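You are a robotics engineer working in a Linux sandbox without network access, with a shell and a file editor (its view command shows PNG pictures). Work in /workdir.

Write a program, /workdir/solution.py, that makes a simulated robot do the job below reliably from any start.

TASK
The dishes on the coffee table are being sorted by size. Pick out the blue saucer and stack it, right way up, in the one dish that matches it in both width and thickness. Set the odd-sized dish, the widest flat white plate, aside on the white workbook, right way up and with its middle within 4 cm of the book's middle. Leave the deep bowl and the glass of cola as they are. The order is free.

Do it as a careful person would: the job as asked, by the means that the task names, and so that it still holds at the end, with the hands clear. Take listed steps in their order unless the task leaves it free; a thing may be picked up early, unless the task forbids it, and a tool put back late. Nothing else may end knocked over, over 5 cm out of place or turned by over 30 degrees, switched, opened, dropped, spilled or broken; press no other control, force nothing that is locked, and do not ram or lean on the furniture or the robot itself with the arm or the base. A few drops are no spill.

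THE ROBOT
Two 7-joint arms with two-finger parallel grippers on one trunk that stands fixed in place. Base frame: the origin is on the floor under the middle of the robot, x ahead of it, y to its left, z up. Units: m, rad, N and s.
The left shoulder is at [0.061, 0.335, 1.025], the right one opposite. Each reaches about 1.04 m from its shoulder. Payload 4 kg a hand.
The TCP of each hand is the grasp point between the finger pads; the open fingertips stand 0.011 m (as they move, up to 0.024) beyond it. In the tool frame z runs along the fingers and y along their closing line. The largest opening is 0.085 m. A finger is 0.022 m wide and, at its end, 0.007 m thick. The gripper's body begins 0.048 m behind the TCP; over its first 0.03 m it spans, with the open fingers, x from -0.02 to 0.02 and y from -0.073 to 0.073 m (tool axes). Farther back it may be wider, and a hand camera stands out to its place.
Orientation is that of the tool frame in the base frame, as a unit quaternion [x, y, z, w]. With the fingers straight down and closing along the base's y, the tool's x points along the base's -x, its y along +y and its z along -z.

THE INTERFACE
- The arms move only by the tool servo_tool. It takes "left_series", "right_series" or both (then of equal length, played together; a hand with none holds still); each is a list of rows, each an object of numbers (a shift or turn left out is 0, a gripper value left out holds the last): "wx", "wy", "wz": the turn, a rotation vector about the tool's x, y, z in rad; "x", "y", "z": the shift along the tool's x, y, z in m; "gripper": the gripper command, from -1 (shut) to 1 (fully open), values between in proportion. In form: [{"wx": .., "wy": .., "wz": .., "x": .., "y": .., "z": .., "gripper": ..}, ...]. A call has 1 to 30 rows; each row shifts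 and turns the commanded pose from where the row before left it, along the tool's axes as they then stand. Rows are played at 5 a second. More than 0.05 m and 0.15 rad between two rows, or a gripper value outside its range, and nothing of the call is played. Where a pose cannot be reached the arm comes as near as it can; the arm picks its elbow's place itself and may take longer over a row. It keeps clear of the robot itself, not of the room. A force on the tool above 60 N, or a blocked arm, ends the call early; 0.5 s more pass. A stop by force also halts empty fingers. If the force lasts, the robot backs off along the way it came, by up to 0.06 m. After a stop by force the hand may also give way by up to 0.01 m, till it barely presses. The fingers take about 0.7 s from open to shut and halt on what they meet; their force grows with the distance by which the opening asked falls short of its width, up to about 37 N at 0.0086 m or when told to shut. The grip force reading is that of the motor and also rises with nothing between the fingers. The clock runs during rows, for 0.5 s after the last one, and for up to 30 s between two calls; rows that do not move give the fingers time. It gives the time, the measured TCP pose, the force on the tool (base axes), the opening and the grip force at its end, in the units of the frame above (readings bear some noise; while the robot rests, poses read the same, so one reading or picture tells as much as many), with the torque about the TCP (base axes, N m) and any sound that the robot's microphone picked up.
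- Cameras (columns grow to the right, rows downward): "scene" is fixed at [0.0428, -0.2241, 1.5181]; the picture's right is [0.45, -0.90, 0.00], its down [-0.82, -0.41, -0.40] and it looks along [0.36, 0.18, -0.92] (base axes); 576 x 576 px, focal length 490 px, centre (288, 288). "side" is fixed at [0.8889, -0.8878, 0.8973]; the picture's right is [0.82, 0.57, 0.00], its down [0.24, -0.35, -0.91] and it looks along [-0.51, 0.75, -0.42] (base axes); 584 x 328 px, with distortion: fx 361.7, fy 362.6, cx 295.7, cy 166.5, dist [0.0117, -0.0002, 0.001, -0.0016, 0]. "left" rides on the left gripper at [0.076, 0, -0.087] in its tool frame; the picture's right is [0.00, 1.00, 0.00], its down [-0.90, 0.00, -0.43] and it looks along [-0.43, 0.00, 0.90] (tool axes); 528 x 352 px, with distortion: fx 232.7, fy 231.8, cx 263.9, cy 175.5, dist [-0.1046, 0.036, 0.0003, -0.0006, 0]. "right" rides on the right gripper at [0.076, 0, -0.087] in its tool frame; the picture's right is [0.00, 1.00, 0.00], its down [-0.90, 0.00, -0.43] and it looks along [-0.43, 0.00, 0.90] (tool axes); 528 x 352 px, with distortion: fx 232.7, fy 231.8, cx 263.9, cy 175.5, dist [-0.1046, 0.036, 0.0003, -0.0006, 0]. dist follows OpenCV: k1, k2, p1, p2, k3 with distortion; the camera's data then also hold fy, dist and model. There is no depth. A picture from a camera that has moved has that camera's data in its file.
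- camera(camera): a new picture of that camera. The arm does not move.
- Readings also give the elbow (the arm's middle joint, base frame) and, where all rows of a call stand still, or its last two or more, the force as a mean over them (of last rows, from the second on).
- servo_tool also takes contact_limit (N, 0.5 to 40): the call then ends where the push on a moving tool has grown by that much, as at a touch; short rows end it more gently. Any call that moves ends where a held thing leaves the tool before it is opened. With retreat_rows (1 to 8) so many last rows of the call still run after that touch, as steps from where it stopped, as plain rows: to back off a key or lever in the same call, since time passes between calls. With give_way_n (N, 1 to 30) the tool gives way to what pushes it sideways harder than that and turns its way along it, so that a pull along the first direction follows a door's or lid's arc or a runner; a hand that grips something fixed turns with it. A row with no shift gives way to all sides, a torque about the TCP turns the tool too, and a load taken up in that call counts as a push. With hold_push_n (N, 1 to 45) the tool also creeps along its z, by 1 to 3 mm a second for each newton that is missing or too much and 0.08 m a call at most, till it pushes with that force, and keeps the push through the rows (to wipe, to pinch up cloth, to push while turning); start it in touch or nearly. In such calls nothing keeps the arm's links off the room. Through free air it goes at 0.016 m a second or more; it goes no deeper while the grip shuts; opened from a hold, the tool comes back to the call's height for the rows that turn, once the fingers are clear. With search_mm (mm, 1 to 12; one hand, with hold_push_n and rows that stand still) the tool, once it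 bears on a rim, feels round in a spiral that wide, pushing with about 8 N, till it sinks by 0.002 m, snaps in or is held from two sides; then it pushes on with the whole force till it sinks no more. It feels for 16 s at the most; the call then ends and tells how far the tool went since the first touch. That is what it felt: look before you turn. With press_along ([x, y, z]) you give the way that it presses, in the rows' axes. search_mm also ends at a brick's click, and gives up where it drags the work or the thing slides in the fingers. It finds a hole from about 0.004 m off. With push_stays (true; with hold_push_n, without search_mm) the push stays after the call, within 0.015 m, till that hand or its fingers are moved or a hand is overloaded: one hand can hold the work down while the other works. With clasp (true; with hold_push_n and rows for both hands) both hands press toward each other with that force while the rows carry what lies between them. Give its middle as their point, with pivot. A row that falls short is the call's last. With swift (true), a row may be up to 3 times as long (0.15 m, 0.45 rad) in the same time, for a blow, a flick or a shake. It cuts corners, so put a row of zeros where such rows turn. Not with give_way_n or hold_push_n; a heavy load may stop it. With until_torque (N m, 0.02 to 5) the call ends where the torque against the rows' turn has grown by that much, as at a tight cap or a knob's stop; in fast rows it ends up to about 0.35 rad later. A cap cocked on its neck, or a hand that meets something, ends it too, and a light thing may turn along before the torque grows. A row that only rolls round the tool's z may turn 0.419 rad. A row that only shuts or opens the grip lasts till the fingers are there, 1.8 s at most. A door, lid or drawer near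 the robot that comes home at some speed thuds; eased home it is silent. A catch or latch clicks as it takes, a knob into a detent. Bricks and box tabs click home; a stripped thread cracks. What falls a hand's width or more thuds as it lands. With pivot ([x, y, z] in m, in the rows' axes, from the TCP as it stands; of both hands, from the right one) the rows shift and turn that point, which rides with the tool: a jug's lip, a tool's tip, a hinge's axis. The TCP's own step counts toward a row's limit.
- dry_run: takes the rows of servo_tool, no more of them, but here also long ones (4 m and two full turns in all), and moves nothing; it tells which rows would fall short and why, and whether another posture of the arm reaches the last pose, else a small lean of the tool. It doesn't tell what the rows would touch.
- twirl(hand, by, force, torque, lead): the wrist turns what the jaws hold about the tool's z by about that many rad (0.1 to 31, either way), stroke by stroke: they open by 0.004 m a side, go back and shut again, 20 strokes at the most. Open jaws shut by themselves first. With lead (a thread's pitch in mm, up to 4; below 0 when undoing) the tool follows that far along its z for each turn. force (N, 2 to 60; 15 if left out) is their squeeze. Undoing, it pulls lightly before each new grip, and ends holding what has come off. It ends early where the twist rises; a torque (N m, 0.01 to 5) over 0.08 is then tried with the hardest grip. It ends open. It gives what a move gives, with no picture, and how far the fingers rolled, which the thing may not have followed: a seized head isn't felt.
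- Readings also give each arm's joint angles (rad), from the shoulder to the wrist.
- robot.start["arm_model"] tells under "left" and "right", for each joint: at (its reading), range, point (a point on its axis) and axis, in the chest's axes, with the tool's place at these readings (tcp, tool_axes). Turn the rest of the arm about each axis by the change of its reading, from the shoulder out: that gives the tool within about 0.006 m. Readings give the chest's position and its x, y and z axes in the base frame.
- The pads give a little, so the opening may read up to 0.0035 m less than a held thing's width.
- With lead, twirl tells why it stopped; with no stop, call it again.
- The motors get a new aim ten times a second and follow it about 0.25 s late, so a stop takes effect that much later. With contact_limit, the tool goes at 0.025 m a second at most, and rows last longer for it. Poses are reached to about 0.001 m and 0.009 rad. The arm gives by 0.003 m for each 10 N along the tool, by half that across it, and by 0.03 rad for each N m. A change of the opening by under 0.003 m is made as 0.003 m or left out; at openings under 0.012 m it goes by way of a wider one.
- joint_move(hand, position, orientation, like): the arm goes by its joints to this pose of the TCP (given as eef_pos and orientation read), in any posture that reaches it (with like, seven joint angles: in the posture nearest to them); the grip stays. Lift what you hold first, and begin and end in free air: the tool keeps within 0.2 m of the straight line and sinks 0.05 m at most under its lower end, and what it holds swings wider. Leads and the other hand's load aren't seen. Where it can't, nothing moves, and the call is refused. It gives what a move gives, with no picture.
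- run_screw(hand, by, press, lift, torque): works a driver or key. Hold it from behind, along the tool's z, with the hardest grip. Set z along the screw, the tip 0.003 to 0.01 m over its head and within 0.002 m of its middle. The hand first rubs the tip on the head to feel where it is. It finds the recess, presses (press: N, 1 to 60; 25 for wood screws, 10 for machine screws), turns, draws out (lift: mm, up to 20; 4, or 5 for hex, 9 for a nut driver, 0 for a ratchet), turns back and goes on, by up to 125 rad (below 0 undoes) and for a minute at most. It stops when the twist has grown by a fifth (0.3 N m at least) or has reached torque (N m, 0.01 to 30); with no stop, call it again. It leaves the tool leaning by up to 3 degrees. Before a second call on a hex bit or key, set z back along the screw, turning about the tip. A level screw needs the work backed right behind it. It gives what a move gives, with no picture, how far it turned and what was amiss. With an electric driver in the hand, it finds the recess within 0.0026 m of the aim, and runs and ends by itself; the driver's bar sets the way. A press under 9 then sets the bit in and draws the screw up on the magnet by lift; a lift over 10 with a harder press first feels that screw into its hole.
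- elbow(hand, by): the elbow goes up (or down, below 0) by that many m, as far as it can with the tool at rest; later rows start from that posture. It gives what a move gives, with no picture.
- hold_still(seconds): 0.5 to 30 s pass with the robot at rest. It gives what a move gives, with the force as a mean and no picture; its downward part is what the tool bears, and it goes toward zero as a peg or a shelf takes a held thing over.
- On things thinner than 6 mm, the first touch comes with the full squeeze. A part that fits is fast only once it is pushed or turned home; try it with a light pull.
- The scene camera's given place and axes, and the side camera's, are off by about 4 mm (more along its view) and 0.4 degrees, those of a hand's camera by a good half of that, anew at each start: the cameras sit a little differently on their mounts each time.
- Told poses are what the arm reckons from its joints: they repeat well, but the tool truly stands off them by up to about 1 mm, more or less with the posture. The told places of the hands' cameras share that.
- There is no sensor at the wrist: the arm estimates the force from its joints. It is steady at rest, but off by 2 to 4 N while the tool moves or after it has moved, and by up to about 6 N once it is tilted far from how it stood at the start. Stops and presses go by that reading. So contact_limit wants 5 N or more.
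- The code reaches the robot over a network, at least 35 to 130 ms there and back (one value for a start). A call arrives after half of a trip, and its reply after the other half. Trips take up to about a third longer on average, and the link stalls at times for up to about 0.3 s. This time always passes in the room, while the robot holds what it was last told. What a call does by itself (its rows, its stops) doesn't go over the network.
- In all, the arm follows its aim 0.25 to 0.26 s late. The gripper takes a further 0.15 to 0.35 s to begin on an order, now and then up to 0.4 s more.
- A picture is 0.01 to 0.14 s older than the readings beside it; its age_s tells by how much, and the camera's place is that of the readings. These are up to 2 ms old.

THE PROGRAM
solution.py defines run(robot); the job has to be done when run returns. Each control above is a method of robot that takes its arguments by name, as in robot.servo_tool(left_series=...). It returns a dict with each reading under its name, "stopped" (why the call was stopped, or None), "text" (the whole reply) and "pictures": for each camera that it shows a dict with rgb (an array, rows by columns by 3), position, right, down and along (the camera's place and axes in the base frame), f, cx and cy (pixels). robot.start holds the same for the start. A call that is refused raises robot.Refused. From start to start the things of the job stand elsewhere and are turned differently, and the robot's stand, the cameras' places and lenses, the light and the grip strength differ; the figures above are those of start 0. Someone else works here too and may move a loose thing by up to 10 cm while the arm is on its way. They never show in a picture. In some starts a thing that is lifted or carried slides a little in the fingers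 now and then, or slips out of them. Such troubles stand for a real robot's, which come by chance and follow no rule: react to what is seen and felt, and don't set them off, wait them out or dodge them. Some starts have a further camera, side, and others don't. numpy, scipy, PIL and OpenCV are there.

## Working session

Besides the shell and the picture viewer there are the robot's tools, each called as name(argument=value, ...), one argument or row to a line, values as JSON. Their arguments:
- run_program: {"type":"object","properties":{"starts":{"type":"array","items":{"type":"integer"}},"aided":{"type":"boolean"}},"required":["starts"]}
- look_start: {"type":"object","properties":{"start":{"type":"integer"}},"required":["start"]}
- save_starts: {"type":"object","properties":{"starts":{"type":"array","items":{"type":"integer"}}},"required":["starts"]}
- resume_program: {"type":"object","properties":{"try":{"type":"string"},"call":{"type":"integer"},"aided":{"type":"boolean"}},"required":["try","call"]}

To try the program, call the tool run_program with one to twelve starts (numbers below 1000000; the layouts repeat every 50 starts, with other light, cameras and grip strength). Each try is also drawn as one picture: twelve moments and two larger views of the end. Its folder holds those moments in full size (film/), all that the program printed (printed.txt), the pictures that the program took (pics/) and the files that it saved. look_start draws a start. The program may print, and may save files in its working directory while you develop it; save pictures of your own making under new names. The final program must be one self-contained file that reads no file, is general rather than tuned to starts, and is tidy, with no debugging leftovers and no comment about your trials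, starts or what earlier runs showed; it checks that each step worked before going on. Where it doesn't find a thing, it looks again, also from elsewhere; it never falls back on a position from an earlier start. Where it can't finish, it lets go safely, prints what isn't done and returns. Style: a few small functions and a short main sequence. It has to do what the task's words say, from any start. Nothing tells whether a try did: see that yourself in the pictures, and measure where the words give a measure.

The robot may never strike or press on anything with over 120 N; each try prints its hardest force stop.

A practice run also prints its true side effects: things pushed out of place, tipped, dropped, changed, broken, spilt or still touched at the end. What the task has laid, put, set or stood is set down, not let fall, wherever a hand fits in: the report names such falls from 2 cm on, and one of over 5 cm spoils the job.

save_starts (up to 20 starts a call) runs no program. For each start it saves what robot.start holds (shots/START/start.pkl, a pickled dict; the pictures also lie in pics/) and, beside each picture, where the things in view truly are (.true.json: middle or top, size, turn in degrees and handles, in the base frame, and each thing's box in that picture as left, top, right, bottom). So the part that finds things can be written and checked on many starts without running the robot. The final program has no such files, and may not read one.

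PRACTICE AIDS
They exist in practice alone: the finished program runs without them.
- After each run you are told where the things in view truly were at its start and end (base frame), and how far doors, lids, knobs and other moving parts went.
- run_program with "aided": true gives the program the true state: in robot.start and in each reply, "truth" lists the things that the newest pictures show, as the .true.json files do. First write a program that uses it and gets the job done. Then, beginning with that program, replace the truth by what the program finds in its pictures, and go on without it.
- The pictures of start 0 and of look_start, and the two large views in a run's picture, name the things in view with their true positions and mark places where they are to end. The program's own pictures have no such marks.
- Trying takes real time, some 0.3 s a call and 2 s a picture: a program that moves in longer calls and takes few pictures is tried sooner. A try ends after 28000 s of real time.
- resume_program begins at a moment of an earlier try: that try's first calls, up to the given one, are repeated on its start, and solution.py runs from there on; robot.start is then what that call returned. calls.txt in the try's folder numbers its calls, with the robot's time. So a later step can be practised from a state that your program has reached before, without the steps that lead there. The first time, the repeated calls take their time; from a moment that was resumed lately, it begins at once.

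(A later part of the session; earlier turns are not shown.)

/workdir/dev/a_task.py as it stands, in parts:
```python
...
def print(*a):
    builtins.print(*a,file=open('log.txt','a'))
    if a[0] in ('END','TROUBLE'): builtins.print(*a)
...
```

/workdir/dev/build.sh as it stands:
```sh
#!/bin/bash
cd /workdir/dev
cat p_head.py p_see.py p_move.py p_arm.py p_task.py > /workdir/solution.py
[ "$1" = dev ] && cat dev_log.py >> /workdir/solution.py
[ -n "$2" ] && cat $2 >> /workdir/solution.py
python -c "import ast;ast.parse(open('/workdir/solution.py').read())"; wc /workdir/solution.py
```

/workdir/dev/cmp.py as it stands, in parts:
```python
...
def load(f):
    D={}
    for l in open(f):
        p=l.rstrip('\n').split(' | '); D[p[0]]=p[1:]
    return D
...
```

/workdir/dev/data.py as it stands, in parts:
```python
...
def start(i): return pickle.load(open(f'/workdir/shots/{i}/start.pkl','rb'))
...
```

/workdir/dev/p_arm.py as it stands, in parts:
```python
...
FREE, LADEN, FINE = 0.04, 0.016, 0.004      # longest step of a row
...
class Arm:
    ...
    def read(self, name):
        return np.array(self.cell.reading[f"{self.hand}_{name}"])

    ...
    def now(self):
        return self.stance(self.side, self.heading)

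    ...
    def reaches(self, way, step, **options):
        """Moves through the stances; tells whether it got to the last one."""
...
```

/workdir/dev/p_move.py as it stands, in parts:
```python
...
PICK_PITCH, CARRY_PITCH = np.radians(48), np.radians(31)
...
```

View /workdir/runs/026_start3/film.png

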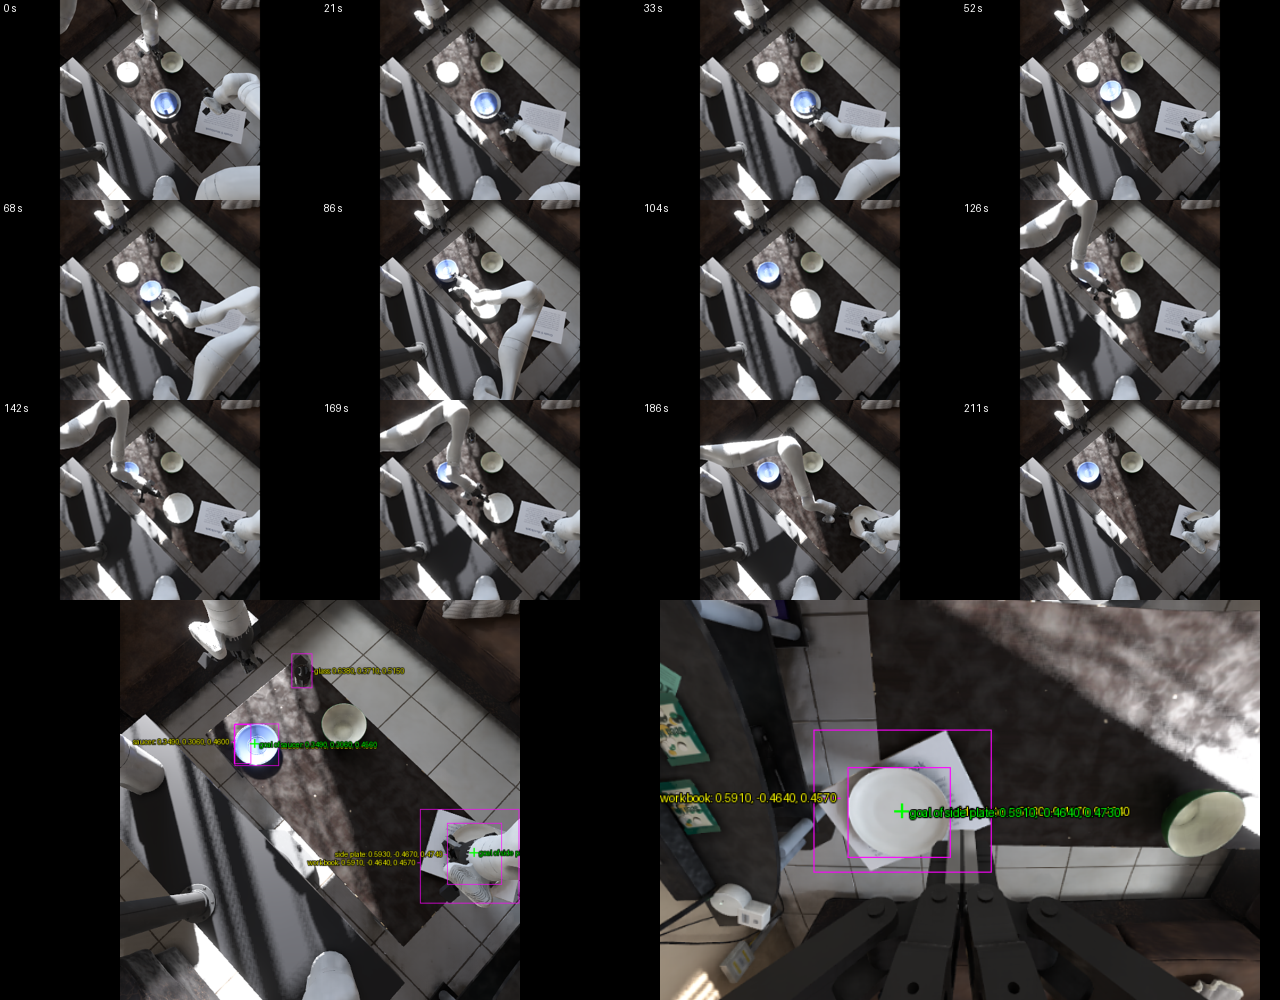

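```bash
cd /workdir/dev; cat > inj_truth.py <<'E'

def run(robot):
    import pickle as pk
    l=pk.load(open('/workdir/runs/026_start3/look12.pkl','rb'))
    class C: pass
    cell=C(); cell.robot=robot; cell.reading=dict(robot.start); 
    r=robot.hold_still(seconds=0.5); cell.reading={**pk.load(open('/workdir/shots/3/start.pkl','rb')),**r}
    arm=Arm(cell,'left'); arm.side=-1; arm.heading=np.radians(-75)
    a=arm.now; a[2]=.5248; b=np.array([.495,-.2834,.5248,np.radians(-60),CARRY_PITCH])
    way=np.linspace(a,b,15)
    for k in range(0,15,2):
        arm.reaches(way[k:k+2],LADEN); r=robot.camera(camera='scene')
        print(arm.now.round(3),[(t['name'],t.get('centre'),t.get('tilt')) for t in r.get('truth',[]) if t['name'] in ('workbook','side plate') and 'centre' in t])
E
./build.sh dev inj_truth.py
```

```text
  948  5646 46892 /workdir/solution.py
```

resume_program(
  try="026_start3",
  call=99,
  aided=true,
)

```text
start 3: the program ran to its end; ended at 192 s after 17 calls; force stops 0; side effects: side plate is still touched; picture: runs/027_start3/film.png
truly, at the start (base frame, m): saucer middle [0.377, -0.03, 0.466], turned -90.0 degrees; saucer top [0.349, 0.307, 0.456], turned 149.0 degrees; side plate middle [0.377, -0.03, 0.46], turned -90.0 degrees; workbook middle [0.543, -0.367, 0.457], turned 120.0 degrees; cereal bowl middle [0.597, 0.13, 0.484], turned -90.0 degrees; glass middle [0.638, 0.371, 0.515], turned -90.0 degrees; saucer middle [0.349, 0.307, 0.46], turned 149.0 degrees; coffee table middle [0.465, -0.02, 0.225], turned -92.0 degrees
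truly, at the end (base frame, m): saucer middle [0.351, 0.302, 0.466], turned -91.0 degrees; saucer top [0.349, 0.306, 0.456], turned 148.0 degrees; side plate middle [0.546, -0.371, 0.503], turned -70.0 degrees; workbook middle [0.543, -0.367, 0.457], turned 120.0 degrees; coffee table middle [0.465, -0.02, 0.225], turned -92.0 degrees; cereal bowl middle [0.597, 0.13, 0.484], turned -90.0 degrees
[ 0.4   -0.045  0.524 -1.291  0.556] [('side plate', [0.426, -0.137, 0.48], 21), ('workbook', [0.543, -0.367, 0.457], 0)]
[ 0.416 -0.081  0.525 -1.262  0.563] [('side plate', [0.447, -0.178, 0.501], 8), ('workbook', [0.543, -0.367, 0.457], 0)]
[ 0.429 -0.119  0.525 -1.213  0.554] [('side plate', [0.464, -0.214, 0.501], 7), ('workbook', [0.543, -0.367, 0.457], 0)]
[ 0.444 -0.154  0.524 -1.182  0.556] [('side plate', [0.482, -0.248, 0.5], 8), ('workbook', [0.543, -0.367, 0.457], 0)]
[ 0.46  -0.192  0.525 -1.142  0.549] [('side plate', [0.502, -0.284, 0.502], 7), ('workbook', [0.543, -0.367, 0.457], 0)]
[ 0.472 -0.228  0.524 -1.104  0.547] [('side plate', [0.517, -0.32, 0.502], 7), ('workbook', [0.543, -0.367, 0.457], 0)]
[ 0.488 -0.266  0.525 -1.063  0.543] [('side plate', [0.537, -0.355, 0.502], 7), ('workbook', [0.543, -0.367, 0.457], 0)]
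[ 0.495 -0.283  0.525 -1.045  0.539] [('side plate', [0.545, -0.371, 0.503], 7), ('workbook', [0.543, -0.367, 0.457], 0)]
```

```bash
cd /workdir/dev; cat > inj_truth.py <<'E'

def run(robot):
    import pickle as pk
    class C: pass
    cell=C(); cell.robot=robot; cell.reading=dict(robot.start); 
    r=robot.hold_still(seconds=0.5); cell.reading={**pk.load(open('/workdir/shots/3/start.pkl','rb')),**r}
    arm=Arm(cell,'left'); arm.side=-1; arm.heading=np.radians(-75)
    def show(tag):
        r=robot.camera(camera='scene')
        print(tag,cell.reading['time'],arm.now.round(3),arm.read('finger_gap'),arm.read('gripper_force'),arm.read('ft_force').round(1),arm.read('torque').round(2),[(t.get('centre'),t.get('tilt')) for t in r.get('truth',[]) if t['name'] in ('side plate',) and 'centre' in t])
    show('start')
    a=arm.now; a[2]=.5248; b=np.array([.495,-.2834,.5248,np.radians(-60),CARRY_PITCH])
    way=np.linspace(a,b,15)
    arm.reaches(way[:1],LADEN); show('up')
    arm.reaches(way[1:2],LADEN); show('on')
    for k in range(5):
        cell.reading=robot.hold_still(seconds=0.5); show('still')
    for k in range(2,6):
        arm.reaches(way[k:k+1],LADEN); show('on')
E
./build.sh dev inj_truth.py
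```

```text
  954  5659 47169 /workdir/solution.py
```

resume_program(
  try="026_start3",
  call=99,
  aided=true,
)

```text
start 3: the program ran to its end; ended at 193 s after 24 calls; force stops 0; side effects: side plate is still touched; picture: runs/028_start3/film.png
truly, at the start (base frame, m): saucer middle [0.377, -0.03, 0.466], turned -90.0 degrees; saucer top [0.349, 0.307, 0.456], turned 149.0 degrees; side plate middle [0.377, -0.03, 0.46], turned -90.0 degrees; workbook middle [0.543, -0.367, 0.457], turned 120.0 degrees; cereal bowl middle [0.597, 0.13, 0.484], turned -90.0 degrees; glass middle [0.638, 0.371, 0.515], turned -90.0 degrees; saucer middle [0.349, 0.307, 0.46], turned 149.0 degrees; coffee table middle [0.465, -0.02, 0.225], turned -92.0 degrees
truly, at the end (base frame, m): saucer middle [0.351, 0.302, 0.466], turned -91.0 degrees; saucer top [0.349, 0.306, 0.456], turned 148.0 degrees; side plate middle [0.463, -0.215, 0.501], turned -81.0 degrees; workbook middle [0.543, -0.367, 0.457], turned 120.0 degrees; coffee table middle [0.465, -0.02, 0.225], turned -92.0 degrees; cereal bowl middle [0.597, 0.13, 0.484], turned -90.0 degrees; saucer middle [0.349, 0.306, 0.46], turned 148.0 degrees
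start 180.0 [ 0.394 -0.026  0.509 -1.312  0.565] 0.0039 23.4 [-1.6  0.6 -4.4] [ 0.13  0.1  -0.13] [([0.419, -0.122, 0.484], 9)]
up 181.1 [ 0.393 -0.027  0.525 -1.312  0.565] 0.0039 23.6 [-1.   0.9 -5.6] [-0.07  0.08 -0.34] [([0.418, -0.122, 0.5], 9)]
on 182.5 [ 0.401 -0.044  0.523 -1.289  0.566] 0.0059 25.0 [-0.7  0.6 -4.5] [ 0.17 -0.03 -0.12] [([0.427, -0.141, 0.492], 13)]
still 183.7 [ 0.402 -0.044  0.524 -1.288  0.558] 0.0039 22.7 [-1.9  0.  -4.9] [ 0.14 -0.08 -0.21] [([0.428, -0.143, 0.5], 7)]
still 184.9 [ 0.401 -0.044  0.524 -1.289  0.56 ] 0.0039 22.6 [-1.9 -0.1 -4.7] [ 0.16 -0.07 -0.21] [([0.428, -0.143, 0.5], 7)]
still 186.1 [ 0.401 -0.044  0.524 -1.289  0.56 ] 0.0039 23.1 [-2.  -0.1 -4.6] [ 0.18 -0.08 -0.21] [([0.428, -0.143, 0.5], 7)]
still 187.3 [ 0.401 -0.044  0.524 -1.289  0.56 ] 0.0039 22.8 [-1.9 -0.1 -4.7] [ 0.16 -0.08 -0.21] [([0.428, -0.143, 0.5], 7)]
still 188.5 [ 0.401 -0.044  0.524 -1.289  0.56 ] 0.0039 22.6 [-1.9 -0.1 -4.6] [ 0.18 -0.08 -0.21] [([0.428, -0.143, 0.5], 7)]
on 189.6 [ 0.408 -0.063  0.524 -1.282  0.561] 0.0039 23.0 [-2.7  1.1 -4.9] [ 0.12 -0.05  0.01] [([0.435, -0.162, 0.5], 7)]
on 190.7 [ 0.416 -0.081  0.526 -1.25   0.559] 0.0039 22.6 [-2.8  1.4 -3.8] [ 0.29  0.03 -0.14] [([0.448, -0.179, 0.501], 7)]
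on 191.8 [ 0.423 -0.1    0.524 -1.238  0.56 ] 0.0039 22.5 [-3.1  0.3 -3.3] [0.41 0.13 0.14] [([0.455, -0.197, 0.5], 7)]
on 193.1 [ 0.429 -0.119  0.525 -1.218  0.551] 0.0039 22.7 [-0.9 -0.7 -4.9] [ 0.56  0.05 -0.05] [([0.463, -0.215, 0.501], 7)]
```

```bash
cd /workdir/dev; ls; cat build.sh; wc -l p_*.py; cat p_head.py
```

```text
a_task.py
build.sh
cmp.py
data.py
dev_log.py
e1.py
e2.py
e3.py
e4.py
e5.py
ends.py
inj_drop.py
inj_dry.py
inj_off.py
inj_truth.py
kin.py
lib0.py
looks.py
mont.py
p_arm.py
p_head.py
p_move.py
p_see.py
p_see_old.py
p_see_v2.py
p_task.py
picks.sh
rect.py
rep.py
replay.py
show.py
show2.py
sub.py
t_bias.py
t_bite.py
t_bite2.py
t_blue.py
t_col.py
t_dbg.py
t_eyes.py
t_eyes2.py
t_first.py
t_fit0.py
t_plan.py
t_plan2.py
t_search.py
t_slide.py
t_smoke.py
t_way.py
tri.py
truthset.py
zoom.py
#!/bin/bash
cd /workdir/dev
cat p_head.py p_see.py p_move.py p_arm.py p_task.py > /workdir/solution.py
[ "$1" = dev ] && cat dev_log.py >> /workdir/solution.py
[ -n "$2" ] && cat $2 >> /workdir/solution.py
python -c "import ast;ast.parse(open('/workdir/solution.py').read())"; wc /workdir/solution.py
  104 p_arm.py
  118 p_head.py
  271 p_move.py
  242 p_see.py
  217 p_see_old.py
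  236 p_see_v2.py
  157 p_task.py
 1345 total
"""Stack the blue saucer in its twin, then set the wide plate on the workbook.

The things are found by fitting their outlines to the edges in the pictures. A dish is taken by its
rim, with the fingers slanting down and the lower one slid in under the rim.
"""
from contextlib import suppress
from dataclasses import dataclass, field, replace

import cv2
import numpy as np
from scipy.linalg import block_diag
from scipy.optimize import linprog
from scipy.spatial.transform import Rotation

UP = np.array([0.0, 0.0, 1.0])
TABLE = 0.45
HANDS = {"left": 1, "right": -1}


# ---------------------------------------------------------------- the things

@dataclass(frozen=True)
class Shape:
    half: tuple             # a dish's radius, or half the length and width of the book
    height: float
    foot: float = 0.0       # radius of a dish's foot
    wall: float = 0.0       # slope of a dish's wall
    profile: tuple = ()     # a dish's upper face: (radius, height) pairs


SAUCER = Shape((0.075,), 0.020, 0.030, np.radians(17), ((0.035, 0.006), (0.040, 0.009), (0.075, 0.020)))
PLATE = Shape((0.100,), 0.020, 0.066, np.radians(23), ((0.066, 0.006), (0.071, 0.0095), (0.100, 0.020)))
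BOWL = Shape((0.075,), 0.068, 0.040)
BOOK = Shape((0.1485, 0.105), 0.014)
SHAPES = {"blue saucer": SAUCER, "bowl": BOWL, "plate": PLATE, "white saucer": SAUCER, "workbook": BOOK}  # top first


@dataclass
class Thing:
    name: str
    centre: np.ndarray      # middle of the rim, or of the book's cover
    lean: np.ndarray = field(default_factory=lambda: np.zeros(2))   # x and y of the upward normal
    yaw: float = 0.0
    score: float = 0.0      # share of the outline that the newest pictures show, summed over them

    @property
    def shape(self):
        return SHAPES[self.name]

    @property
    def axes(self):
        normal = np.append(self.lean, np.sqrt(max(1 - self.lean @ self.lean, 0.01)))
        first = np.cross([-np.sin(self.yaw), np.cos(self.yaw), 0], normal)
        first /= np.linalg.norm(first)
        return np.column_stack([first, np.cross(normal, first), normal])

    @property
    def pose(self):
        return np.concatenate([self.centre, self.lean, [self.yaw]])

    def at(self, pose):
        return replace(self, centre=pose[:3], lean=pose[3:5], yaw=pose[5])


def apart(a, b):
    return np.linalg.norm(a.centre[:2] - b.centre[:2])


def ring(count):
    angle = np.linspace(0, 2 * np.pi, count, endpoint=False)
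    return np.column_stack([np.cos(angle), np.sin(angle), 0 * angle])


def outline(shape, count):
    """Points along a thing's upper edge and the outward directions there, in its own axes."""
    if shape is not BOOK:
        return ring(count) * shape.half[0], ring(count)
    outward = np.repeat(ring(4), count // 4, axis=0)
    along = np.cross(UP, outward) * np.tile(np.linspace(-0.93, 0.93, count // 4), 4)[:, None]
    return (outward + along) * [*shape.half, 0], outward


def underside(shape):
    """Points all over a dish's underside, in its own axes."""
    radii = np.linspace(shape.foot, shape.half[0], 8)
    depths = np.linspace(shape.height, 0.003, 8)
    wall = [ring(24) * radius - depth * UP for radius, depth in zip(radii, depths)]
    return np.vstack([ring(12) * shape.foot / 2 - shape.height * UP, *wall])


def relief(things, points, margin=0.003):
    """Height of what lies on the table under each point. The bowl is given a wide berth."""
    top = np.full(points.shape[:-1], TABLE)
    for thing in things:
        shape, offset = thing.shape, points[..., :2] - thing.centre[:2]
        height = thing.centre[2] - offset @ thing.lean
        radius = np.linalg.norm(offset, axis=-1)
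        if shape is BOOK:
            inside = (np.abs(offset @ thing.axes[:2, :2]) < np.add(shape.half, margin)).all(-1)
        elif shape is BOWL:
            inside, height = radius < shape.half[0] + 6 * margin, height + 5 * margin
        else:
            inside = radius < shape.half[0] + margin
            height = height - shape.height + np.interp(radius, *zip(*shape.profile))
        top = np.where(inside, np.maximum(top, height), top)
    return top


def settled(thing, things):
    """The thing as it comes to rest on the table and on those things that can lie under it."""
    if thing.shape in (BOOK, BOWL):
        return replace(thing, centre=np.append(thing.centre[:2], TABLE + thing.shape.height), lean=np.zeros(2))
    order = list(SHAPES)
    below = [other for other in things if order.index(other.name) > order.index(thing.name) and other.shape is not BOWL]
    points = underside(thing.shape)
    ground = relief(below, thing.centre + points, 0) - points[:, 2]
    rest = linprog([1, 0, 0], np.column_stack([-np.ones(len(points)), points[:, :2]]), -ground, bounds=(None, None)).x
    return replace(thing, centre=np.append(thing.centre[:2], rest[0]), lean=rest[1:])
```

```bash
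cd /workdir/dev; cat p_see.py
```

```text
# ---------------------------------------------------------------- seeing

CELL = 0.004                # grid of the search
RIM = 0.001                 # how much lower a rim's edge shows on the camera's side
SEEN, CLEAR = 0.25, 0.5     # scores from which a thing counts as seen, and as seen well
CAMERAS = ("scene", "left", "right")
LOOSE = ("plate", "blue saucer")    # the things that may lie on others
# How far a thing's place, lean and yaw may differ from a guess.
RESTING, TILTED = (0.006, 0.006, 0.0003, 0.003, 0.003, 0.1), (0.006, 0.006, 0.003, 0.06, 0.06, 0.1)
# How far the cameras may be off: a shift, a turn, and by how many pixels bright things swell in the picture.
MOUNTS = np.outer([1.7, 1, 1], [0.0015, 0.0015, 0.0025, 0.003, 0.003, 0.003, 0.2]).ravel()
FINGERS = np.int32([(235, 200), (293, 200), (305, 240), (355, 250), (500, 352), (28, 352), (173, 250), (223, 240)])


class View:
    """A picture, with the error of its camera's mount and a mask of what is free to look at."""

    def __init__(self, camera, picture, mount):
        self.picture, self.mount = picture, mount
        self.place = np.array(picture["position"])
        self.axes = np.array([picture["right"], picture["down"], picture["along"]])
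        rgb = cv2.GaussianBlur(np.asarray(picture["rgb"], np.float32), (0, 0), 0.7)
        self.white = rgb.min(2)
        lit = rgb[(self.white > np.median(self.white)) & (rgb.max(2) < 245)]
        cast = np.median(lit / lit.mean(1, keepdims=True), axis=0) if len(lit) else np.ones(3, np.float32)
        rgb = np.minimum(rgb / cast, 255 / cast.max())
        blue = rgb[..., 2] - rgb[..., :2].mean(2)
        self.blue, self.tint = 1.5 * blue + 0.25 * self.white, np.clip(blue / (self.white + 40) * 12 - 1, 0, 1)
        self.free = np.pad(np.ones_like(self.white[2:-2, 2:-2]), 2)
        if camera in HANDS:
            cv2.fillPoly(self.free, [FINGERS], 0)

    def project(self, points, change=0):
        mount = self.mount + change
        local = ((points - self.place) @ self.axes.T - mount[:3]) @ Rotation.from_rotvec(mount[3:6]).as_matrix()
        x, y = np.moveaxis(local[..., :2] / np.maximum(local[..., 2:], 0.01), -1, 0)
        k1, k2, p1, p2, k3 = self.picture.get("dist", np.zeros(5))
        r = np.minimum(x * x + y * y, 9)
        scale = 1 + r * (k1 + r * (k2 + r * k3)) + 2 * (p1 * y + p2 * x)
        focal = self.picture["f"], self.picture.get("fy", self.picture["f"])
        pixels = np.stack([x * scale + p2 * r, y * scale + p1 * r], -1) * focal
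        return np.where(local[..., 2:] > 0.01, pixels + (self.picture["cx"], self.picture["cy"]), -1e4)

    def cover(self, dish):
        """Takes what the dish hides off the mask."""
        points = np.vstack([outline(dish.shape, 48)[0], underside(dish.shape)])
        pixels = self.project(dish.centre + points @ dish.axes.T)
        if np.abs(pixels).max() < 3000:
            hull = cv2.convexHull(np.int32(np.round(pixels)))
            cv2.fillConvexPoly(self.free, hull, 0)
            cv2.polylines(self.free, [hull], True, 0, 4)


def sample(image, pixels):
    return cv2.remap(image, np.float32(pixels), None, cv2.INTER_LINEAR)


def contrast(thing, drop):
    """An edge counts where it gets darker outward; for things that stand before white, the other way too."""
    return drop if thing.shape is SAUCER else np.maximum(drop, -0.6 * drop)


def matches(view, thing, grid, yaws):
    """How well the thing's outline matches the picture's edges, at each yaw and each place on the grid."""
    pixels, blue = view.project(grid), thing.name == "blue saucer"
    slope = np.array(np.gradient(cv2.GaussianBlur(sample(view.blue if blue else view.white, pixels), (0, 0), 0.6)))
    slope /= np.sqrt((slope ** 2).sum(0) + 25)
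    drops = -np.tensordot(np.float32(ring(36)[:, :2]), slope, 1)
    drops = contrast(thing, drops * drops * drops)
    drops = (drops - drops.mean(0) / 2 - 0.2) * cv2.erode(sample(view.free, pixels), None) / 36
    drops = np.pad(drops, ((0, 0), (50, 50), (50, 50)))
    points, outward = outline(thing.shape, 36)
    scores = np.zeros((len(yaws), *grid.shape[:2]), np.float32)
    for score, yaw in zip(scores, yaws):
        turn = Rotation.from_rotvec(yaw * UP).apply
        for (x, y, _), (dx, dy, _) in zip(np.int32(np.round(turn(points) / CELL)) + 50, turn(outward)):
            score += drops[round(np.arctan2(dy, dx) / np.radians(10)) % 36, x:x + len(grid), y:y + grid.shape[1]]
        score[:] = cv2.GaussianBlur(cv2.dilate(np.maximum(score, 0), None), (0, 0), 0.7)
    return scores * np.minimum(0.1 + 4 * cv2.blur(sample(view.tint, pixels), (31, 31)), 1) if blue else scores


def search(views, thing, reach):
    """The thing, moved within its plane and within reach to where the pictures bear it out best."""
    spans = np.add(reach, np.linalg.norm(thing.shape.half))
    offsets = np.stack(np.meshgrid(*[np.arange(-span, span, CELL) for span in spans], indexing="ij"), -1)
    grid = thing.centre + offsets @ replace(thing, yaw=0).axes[:, :2].T
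    yaws = np.radians(np.arange(0, 180, 3) if thing.shape is BOOK else [0])
    scores = sum(matches(view, thing, grid, yaws) for view in views) * (np.abs(offsets) <= reach).all(-1)
    yaw, row, column = np.unravel_index(scores.argmax(), scores.shape)
    return replace(thing, centre=grid[row, column], yaw=yaws[yaw]) if scores.max() > 0 else thing


def silhouette(view, thing):
    """Points of the thing's outline in this view, points just beside them along it, and which of them show."""
    shape = thing.shape
    points, outward = outline(shape, 64)
    towards = (view.place - thing.centre) @ thing.axes - points
    towards /= np.linalg.norm(towards, axis=1, keepdims=True)
    near = (towards * outward).sum(1)
    points[:, 2] -= (near > 0) * (0 if shape is BOWL else shape.height if shape is BOOK else RIM)
    shows = (towards[:, 2] > 0.05) & (near * np.tan(shape.wall) < towards[:, 2] - 0.03)
    return points, points + 0.001 * np.cross(UP, outward), shows


def edges(view, thing, pixels, normals, reach, washed):
    """How many pixels out along each normal the thing's edge lies, and how clear it is, from 0 to 1.

    Where glare has washed the blue saucer out, an edge in brightness counts for it too.
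    """
    steps = np.linspace(-1, 1, 41)
    line = pixels[:, None] + (reach[:, None] * steps)[..., None] * normals[:, None]

    def edge_in(image):
        ways = normals[:, None], normals[:, None, ::-1] * (1, -1)
        across, along = (sample(image, line - way) - sample(image, line + way) for way in ways)
        return contrast(thing, across) * across ** 2 / (across ** 2 + 4 * along ** 2 + 1)

    strength = edge_in(view.white)
    if thing.name == "blue saucer":
        strength = np.maximum(strength * washed[:, None], edge_in(view.blue))
    strength *= sample(view.free, line) > 0.9
    best = (strength * (1 - 0.6 * steps ** 2)).argmax(1)
    for _ in range(5):
        best = np.clip(best, 1, 39)
        best += np.take_along_axis(strength, best[:, None] + [-1, 0, 1], 1).argmax(1) - 1
    peak = strength[np.arange(len(best)), best]
    return reach * steps[best], np.clip(peak / 12 - 0.25, 0, 1) * (np.abs(steps[best]) < 0.97)


def residuals(view, thing, change, reach):
    """For each point of the outline: how it moves with the thing's pose and the mount, its miss, its weight."""
    points, beside, shows = silhouette(view, thing)

    def image(points, step):
        moved = thing.at(thing.pose + step[:6])
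        return view.project(moved.centre + points @ moved.axes.T, change + step[6:])

    pixels = image(points, np.zeros(13))
    tangents = image(beside, np.zeros(13)) - pixels
    normals = tangents[:, ::-1] * (-1, 1) / (np.linalg.norm(tangents, axis=1, keepdims=True) + 1e-9)
    gain = np.column_stack([((image(points, step) - pixels) * normals).sum(1) / 1e-5 for step in 1e-5 * np.eye(13)])
    gain[:, 12] = thing.name != "blue saucer"
    span = np.maximum(reach * np.linalg.norm(gain[:, :3], axis=1), 2.5)
    washed = sample(view.tint, image(0.75 * points, np.zeros(13))[None])[0] < 0.5
    miss, weight = edges(view, thing, pixels, normals, span, washed)
    swell = -0.3 if thing.name == "blue saucer" else (view.mount + change)[6]
    return gain, miss - swell, weight * shows


def fit(views, guess, slack, doubt):
    """Fits a thing, within its slack, and the mounts, within their doubt, to the edges.

    Gives the thing, the changes of the mounts and the doubt that is left.
    """
    stiffness = block_diag(np.diag(np.power(slack, -2.0)), np.linalg.inv(doubt))
    change = np.zeros(len(stiffness))
    for reach in (0.012, 0.007, 0.004, 0.002):
        thing = guess.at(guess.pose + change[:6])
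        gains, misses, weights = zip(*[residuals(view, thing, mount, reach)
                                       for view, mount in zip(views, change[6:].reshape(-1, 7))])
        gain = np.hstack([np.vstack(gains)[:, :6], block_diag(*[gain[:, 6:] for gain in gains])])
        miss, weight = np.concatenate(misses) + gain @ change, np.concatenate(weights)
        for width in np.geomspace(400 * reach, max(100 * reach, 0.7), 6):
            trust = weight / (1 + ((miss - gain @ change) / width) ** 2) / 1.5 ** 2
            normal = gain.T @ (trust[:, None] * gain) + stiffness
            change = np.linalg.solve(normal, gain.T @ (trust * miss))
    shares = (weight * (np.abs(miss - gain @ change) < 1.2)).reshape(len(views), -1).mean(1)
    thing = replace(guess.at(guess.pose + change[:6]), score=shares @ shares)
    return thing, change[6:].reshape(-1, 7), np.linalg.inv(normal)[6:, 6:]


class Eyes:
    """Keeps track of the things, and learns on the way how the cameras really sit."""

    def __init__(self):
        self.things = {}
        self.mounts, self.doubt = np.zeros((len(CAMERAS), 7)), np.diag(MOUNTS ** 2)

    def others(self, name):
        return [thing for thing in self.things.values() if thing.name != name]

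    def stacked(self):
        saucers = [thing for thing in self.things.values() if thing.shape is SAUCER]
        return len(saucers) == 2 and apart(*saucers) < 0.035

    def score(self, name):
        """How well the newest pictures show the thing. A stack shows by its upper saucer."""
        if name == "white saucer" and self.stacked():
            name = "blue saucer"
        return self.things[name].score if name in self.things else 0

    def guesses(self, views, name, held):
        """Where the thing may be, each with its slack and the score that it is granted beforehand."""
        last, loose = self.things.get(name), name in LOOSE
        if name in held:
            return [(last, TILTED, 0.1)] + [(search(views, way, (0.04, 0.04)), TILTED, 0) for way in held[name]]
        height = TABLE + SHAPES[name].height + 0.006 * loose
        anywhere = search(views, Thing(name, np.array([0.55, 0, height])), (0.45, 0.85))
        if last is None:
            return [(settled(anywhere, self.others(name)), TILTED if loose else RESTING, 0)]
        nearby = search(views, Thing(name, np.append(last.centre[:2], height)), (0.13, 0.13))
        places = [(settled(guess, self.others(name)), grant)
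                  for guess, grant in ((last, 0.25), (nearby, 0), (anywhere, -0.3))]
        return [(guess, slack, grant + more) for guess, grant in places
                for slack, more in [(RESTING, 0)] + [(TILTED, -0.3)] * loose]

    def find(self, views, names, held):
        """Finds the one of these things that shows best, and takes it off the views."""
        options = [(fit(views, guess, slack, self.doubt), grant) for name in names
                   for guess, slack, grant in self.guesses(views, name, held)]
        (thing, changes, doubt), _ = max(options, key=lambda option: option[0][0].score + option[1])
        if thing.score < SEEN:
            if thing.name not in self.things:
                return thing.name
            thing = replace(self.things[thing.name], score=thing.score)
        elif thing.score > CLEAR and thing.name in self.things:
            self.mounts += changes      # in place: the views share these rows
            self.doubt = doubt
        self.things[thing.name] = thing
        for view in views if thing.shape is not BOOK else ():
            view.cover(thing)
        return thing.name

    def update(self, pictures, held=()):
        """Finds the things from the top one down, so that none takes the edges of another for its own.

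        For a dish in the hand, held gives under its name the ways in which it may hang there.
        """
        views = [View(camera, pictures[camera], mount) for camera, mount in zip(CAMERAS, self.mounts)]
        self.doubt, stacked = self.doubt + np.diag((0.2 * MOUNTS) ** 2), self.stacked()
        for names in ({"blue saucer"}, {"plate"}, {"bowl", "white saucer"}, {"workbook"}):
            while names:
                names.remove(self.find(views, sorted(names), held))
        if stacked and not self.stacked() and self.things["white saucer"].score < 0.1 and not held:
            self.things["white saucer"].centre[:2] = self.things["blue saucer"].centre[:2]      # moved as a stack
        for name in LOOSE:
            if name in self.things and name not in held:
                rest = settled(self.things[name], self.others(name))
                if (np.abs(rest.pose - self.things[name].pose)[2:5] < (0.004, 0.05, 0.05)).all():
                    self.things[name] = rest
```

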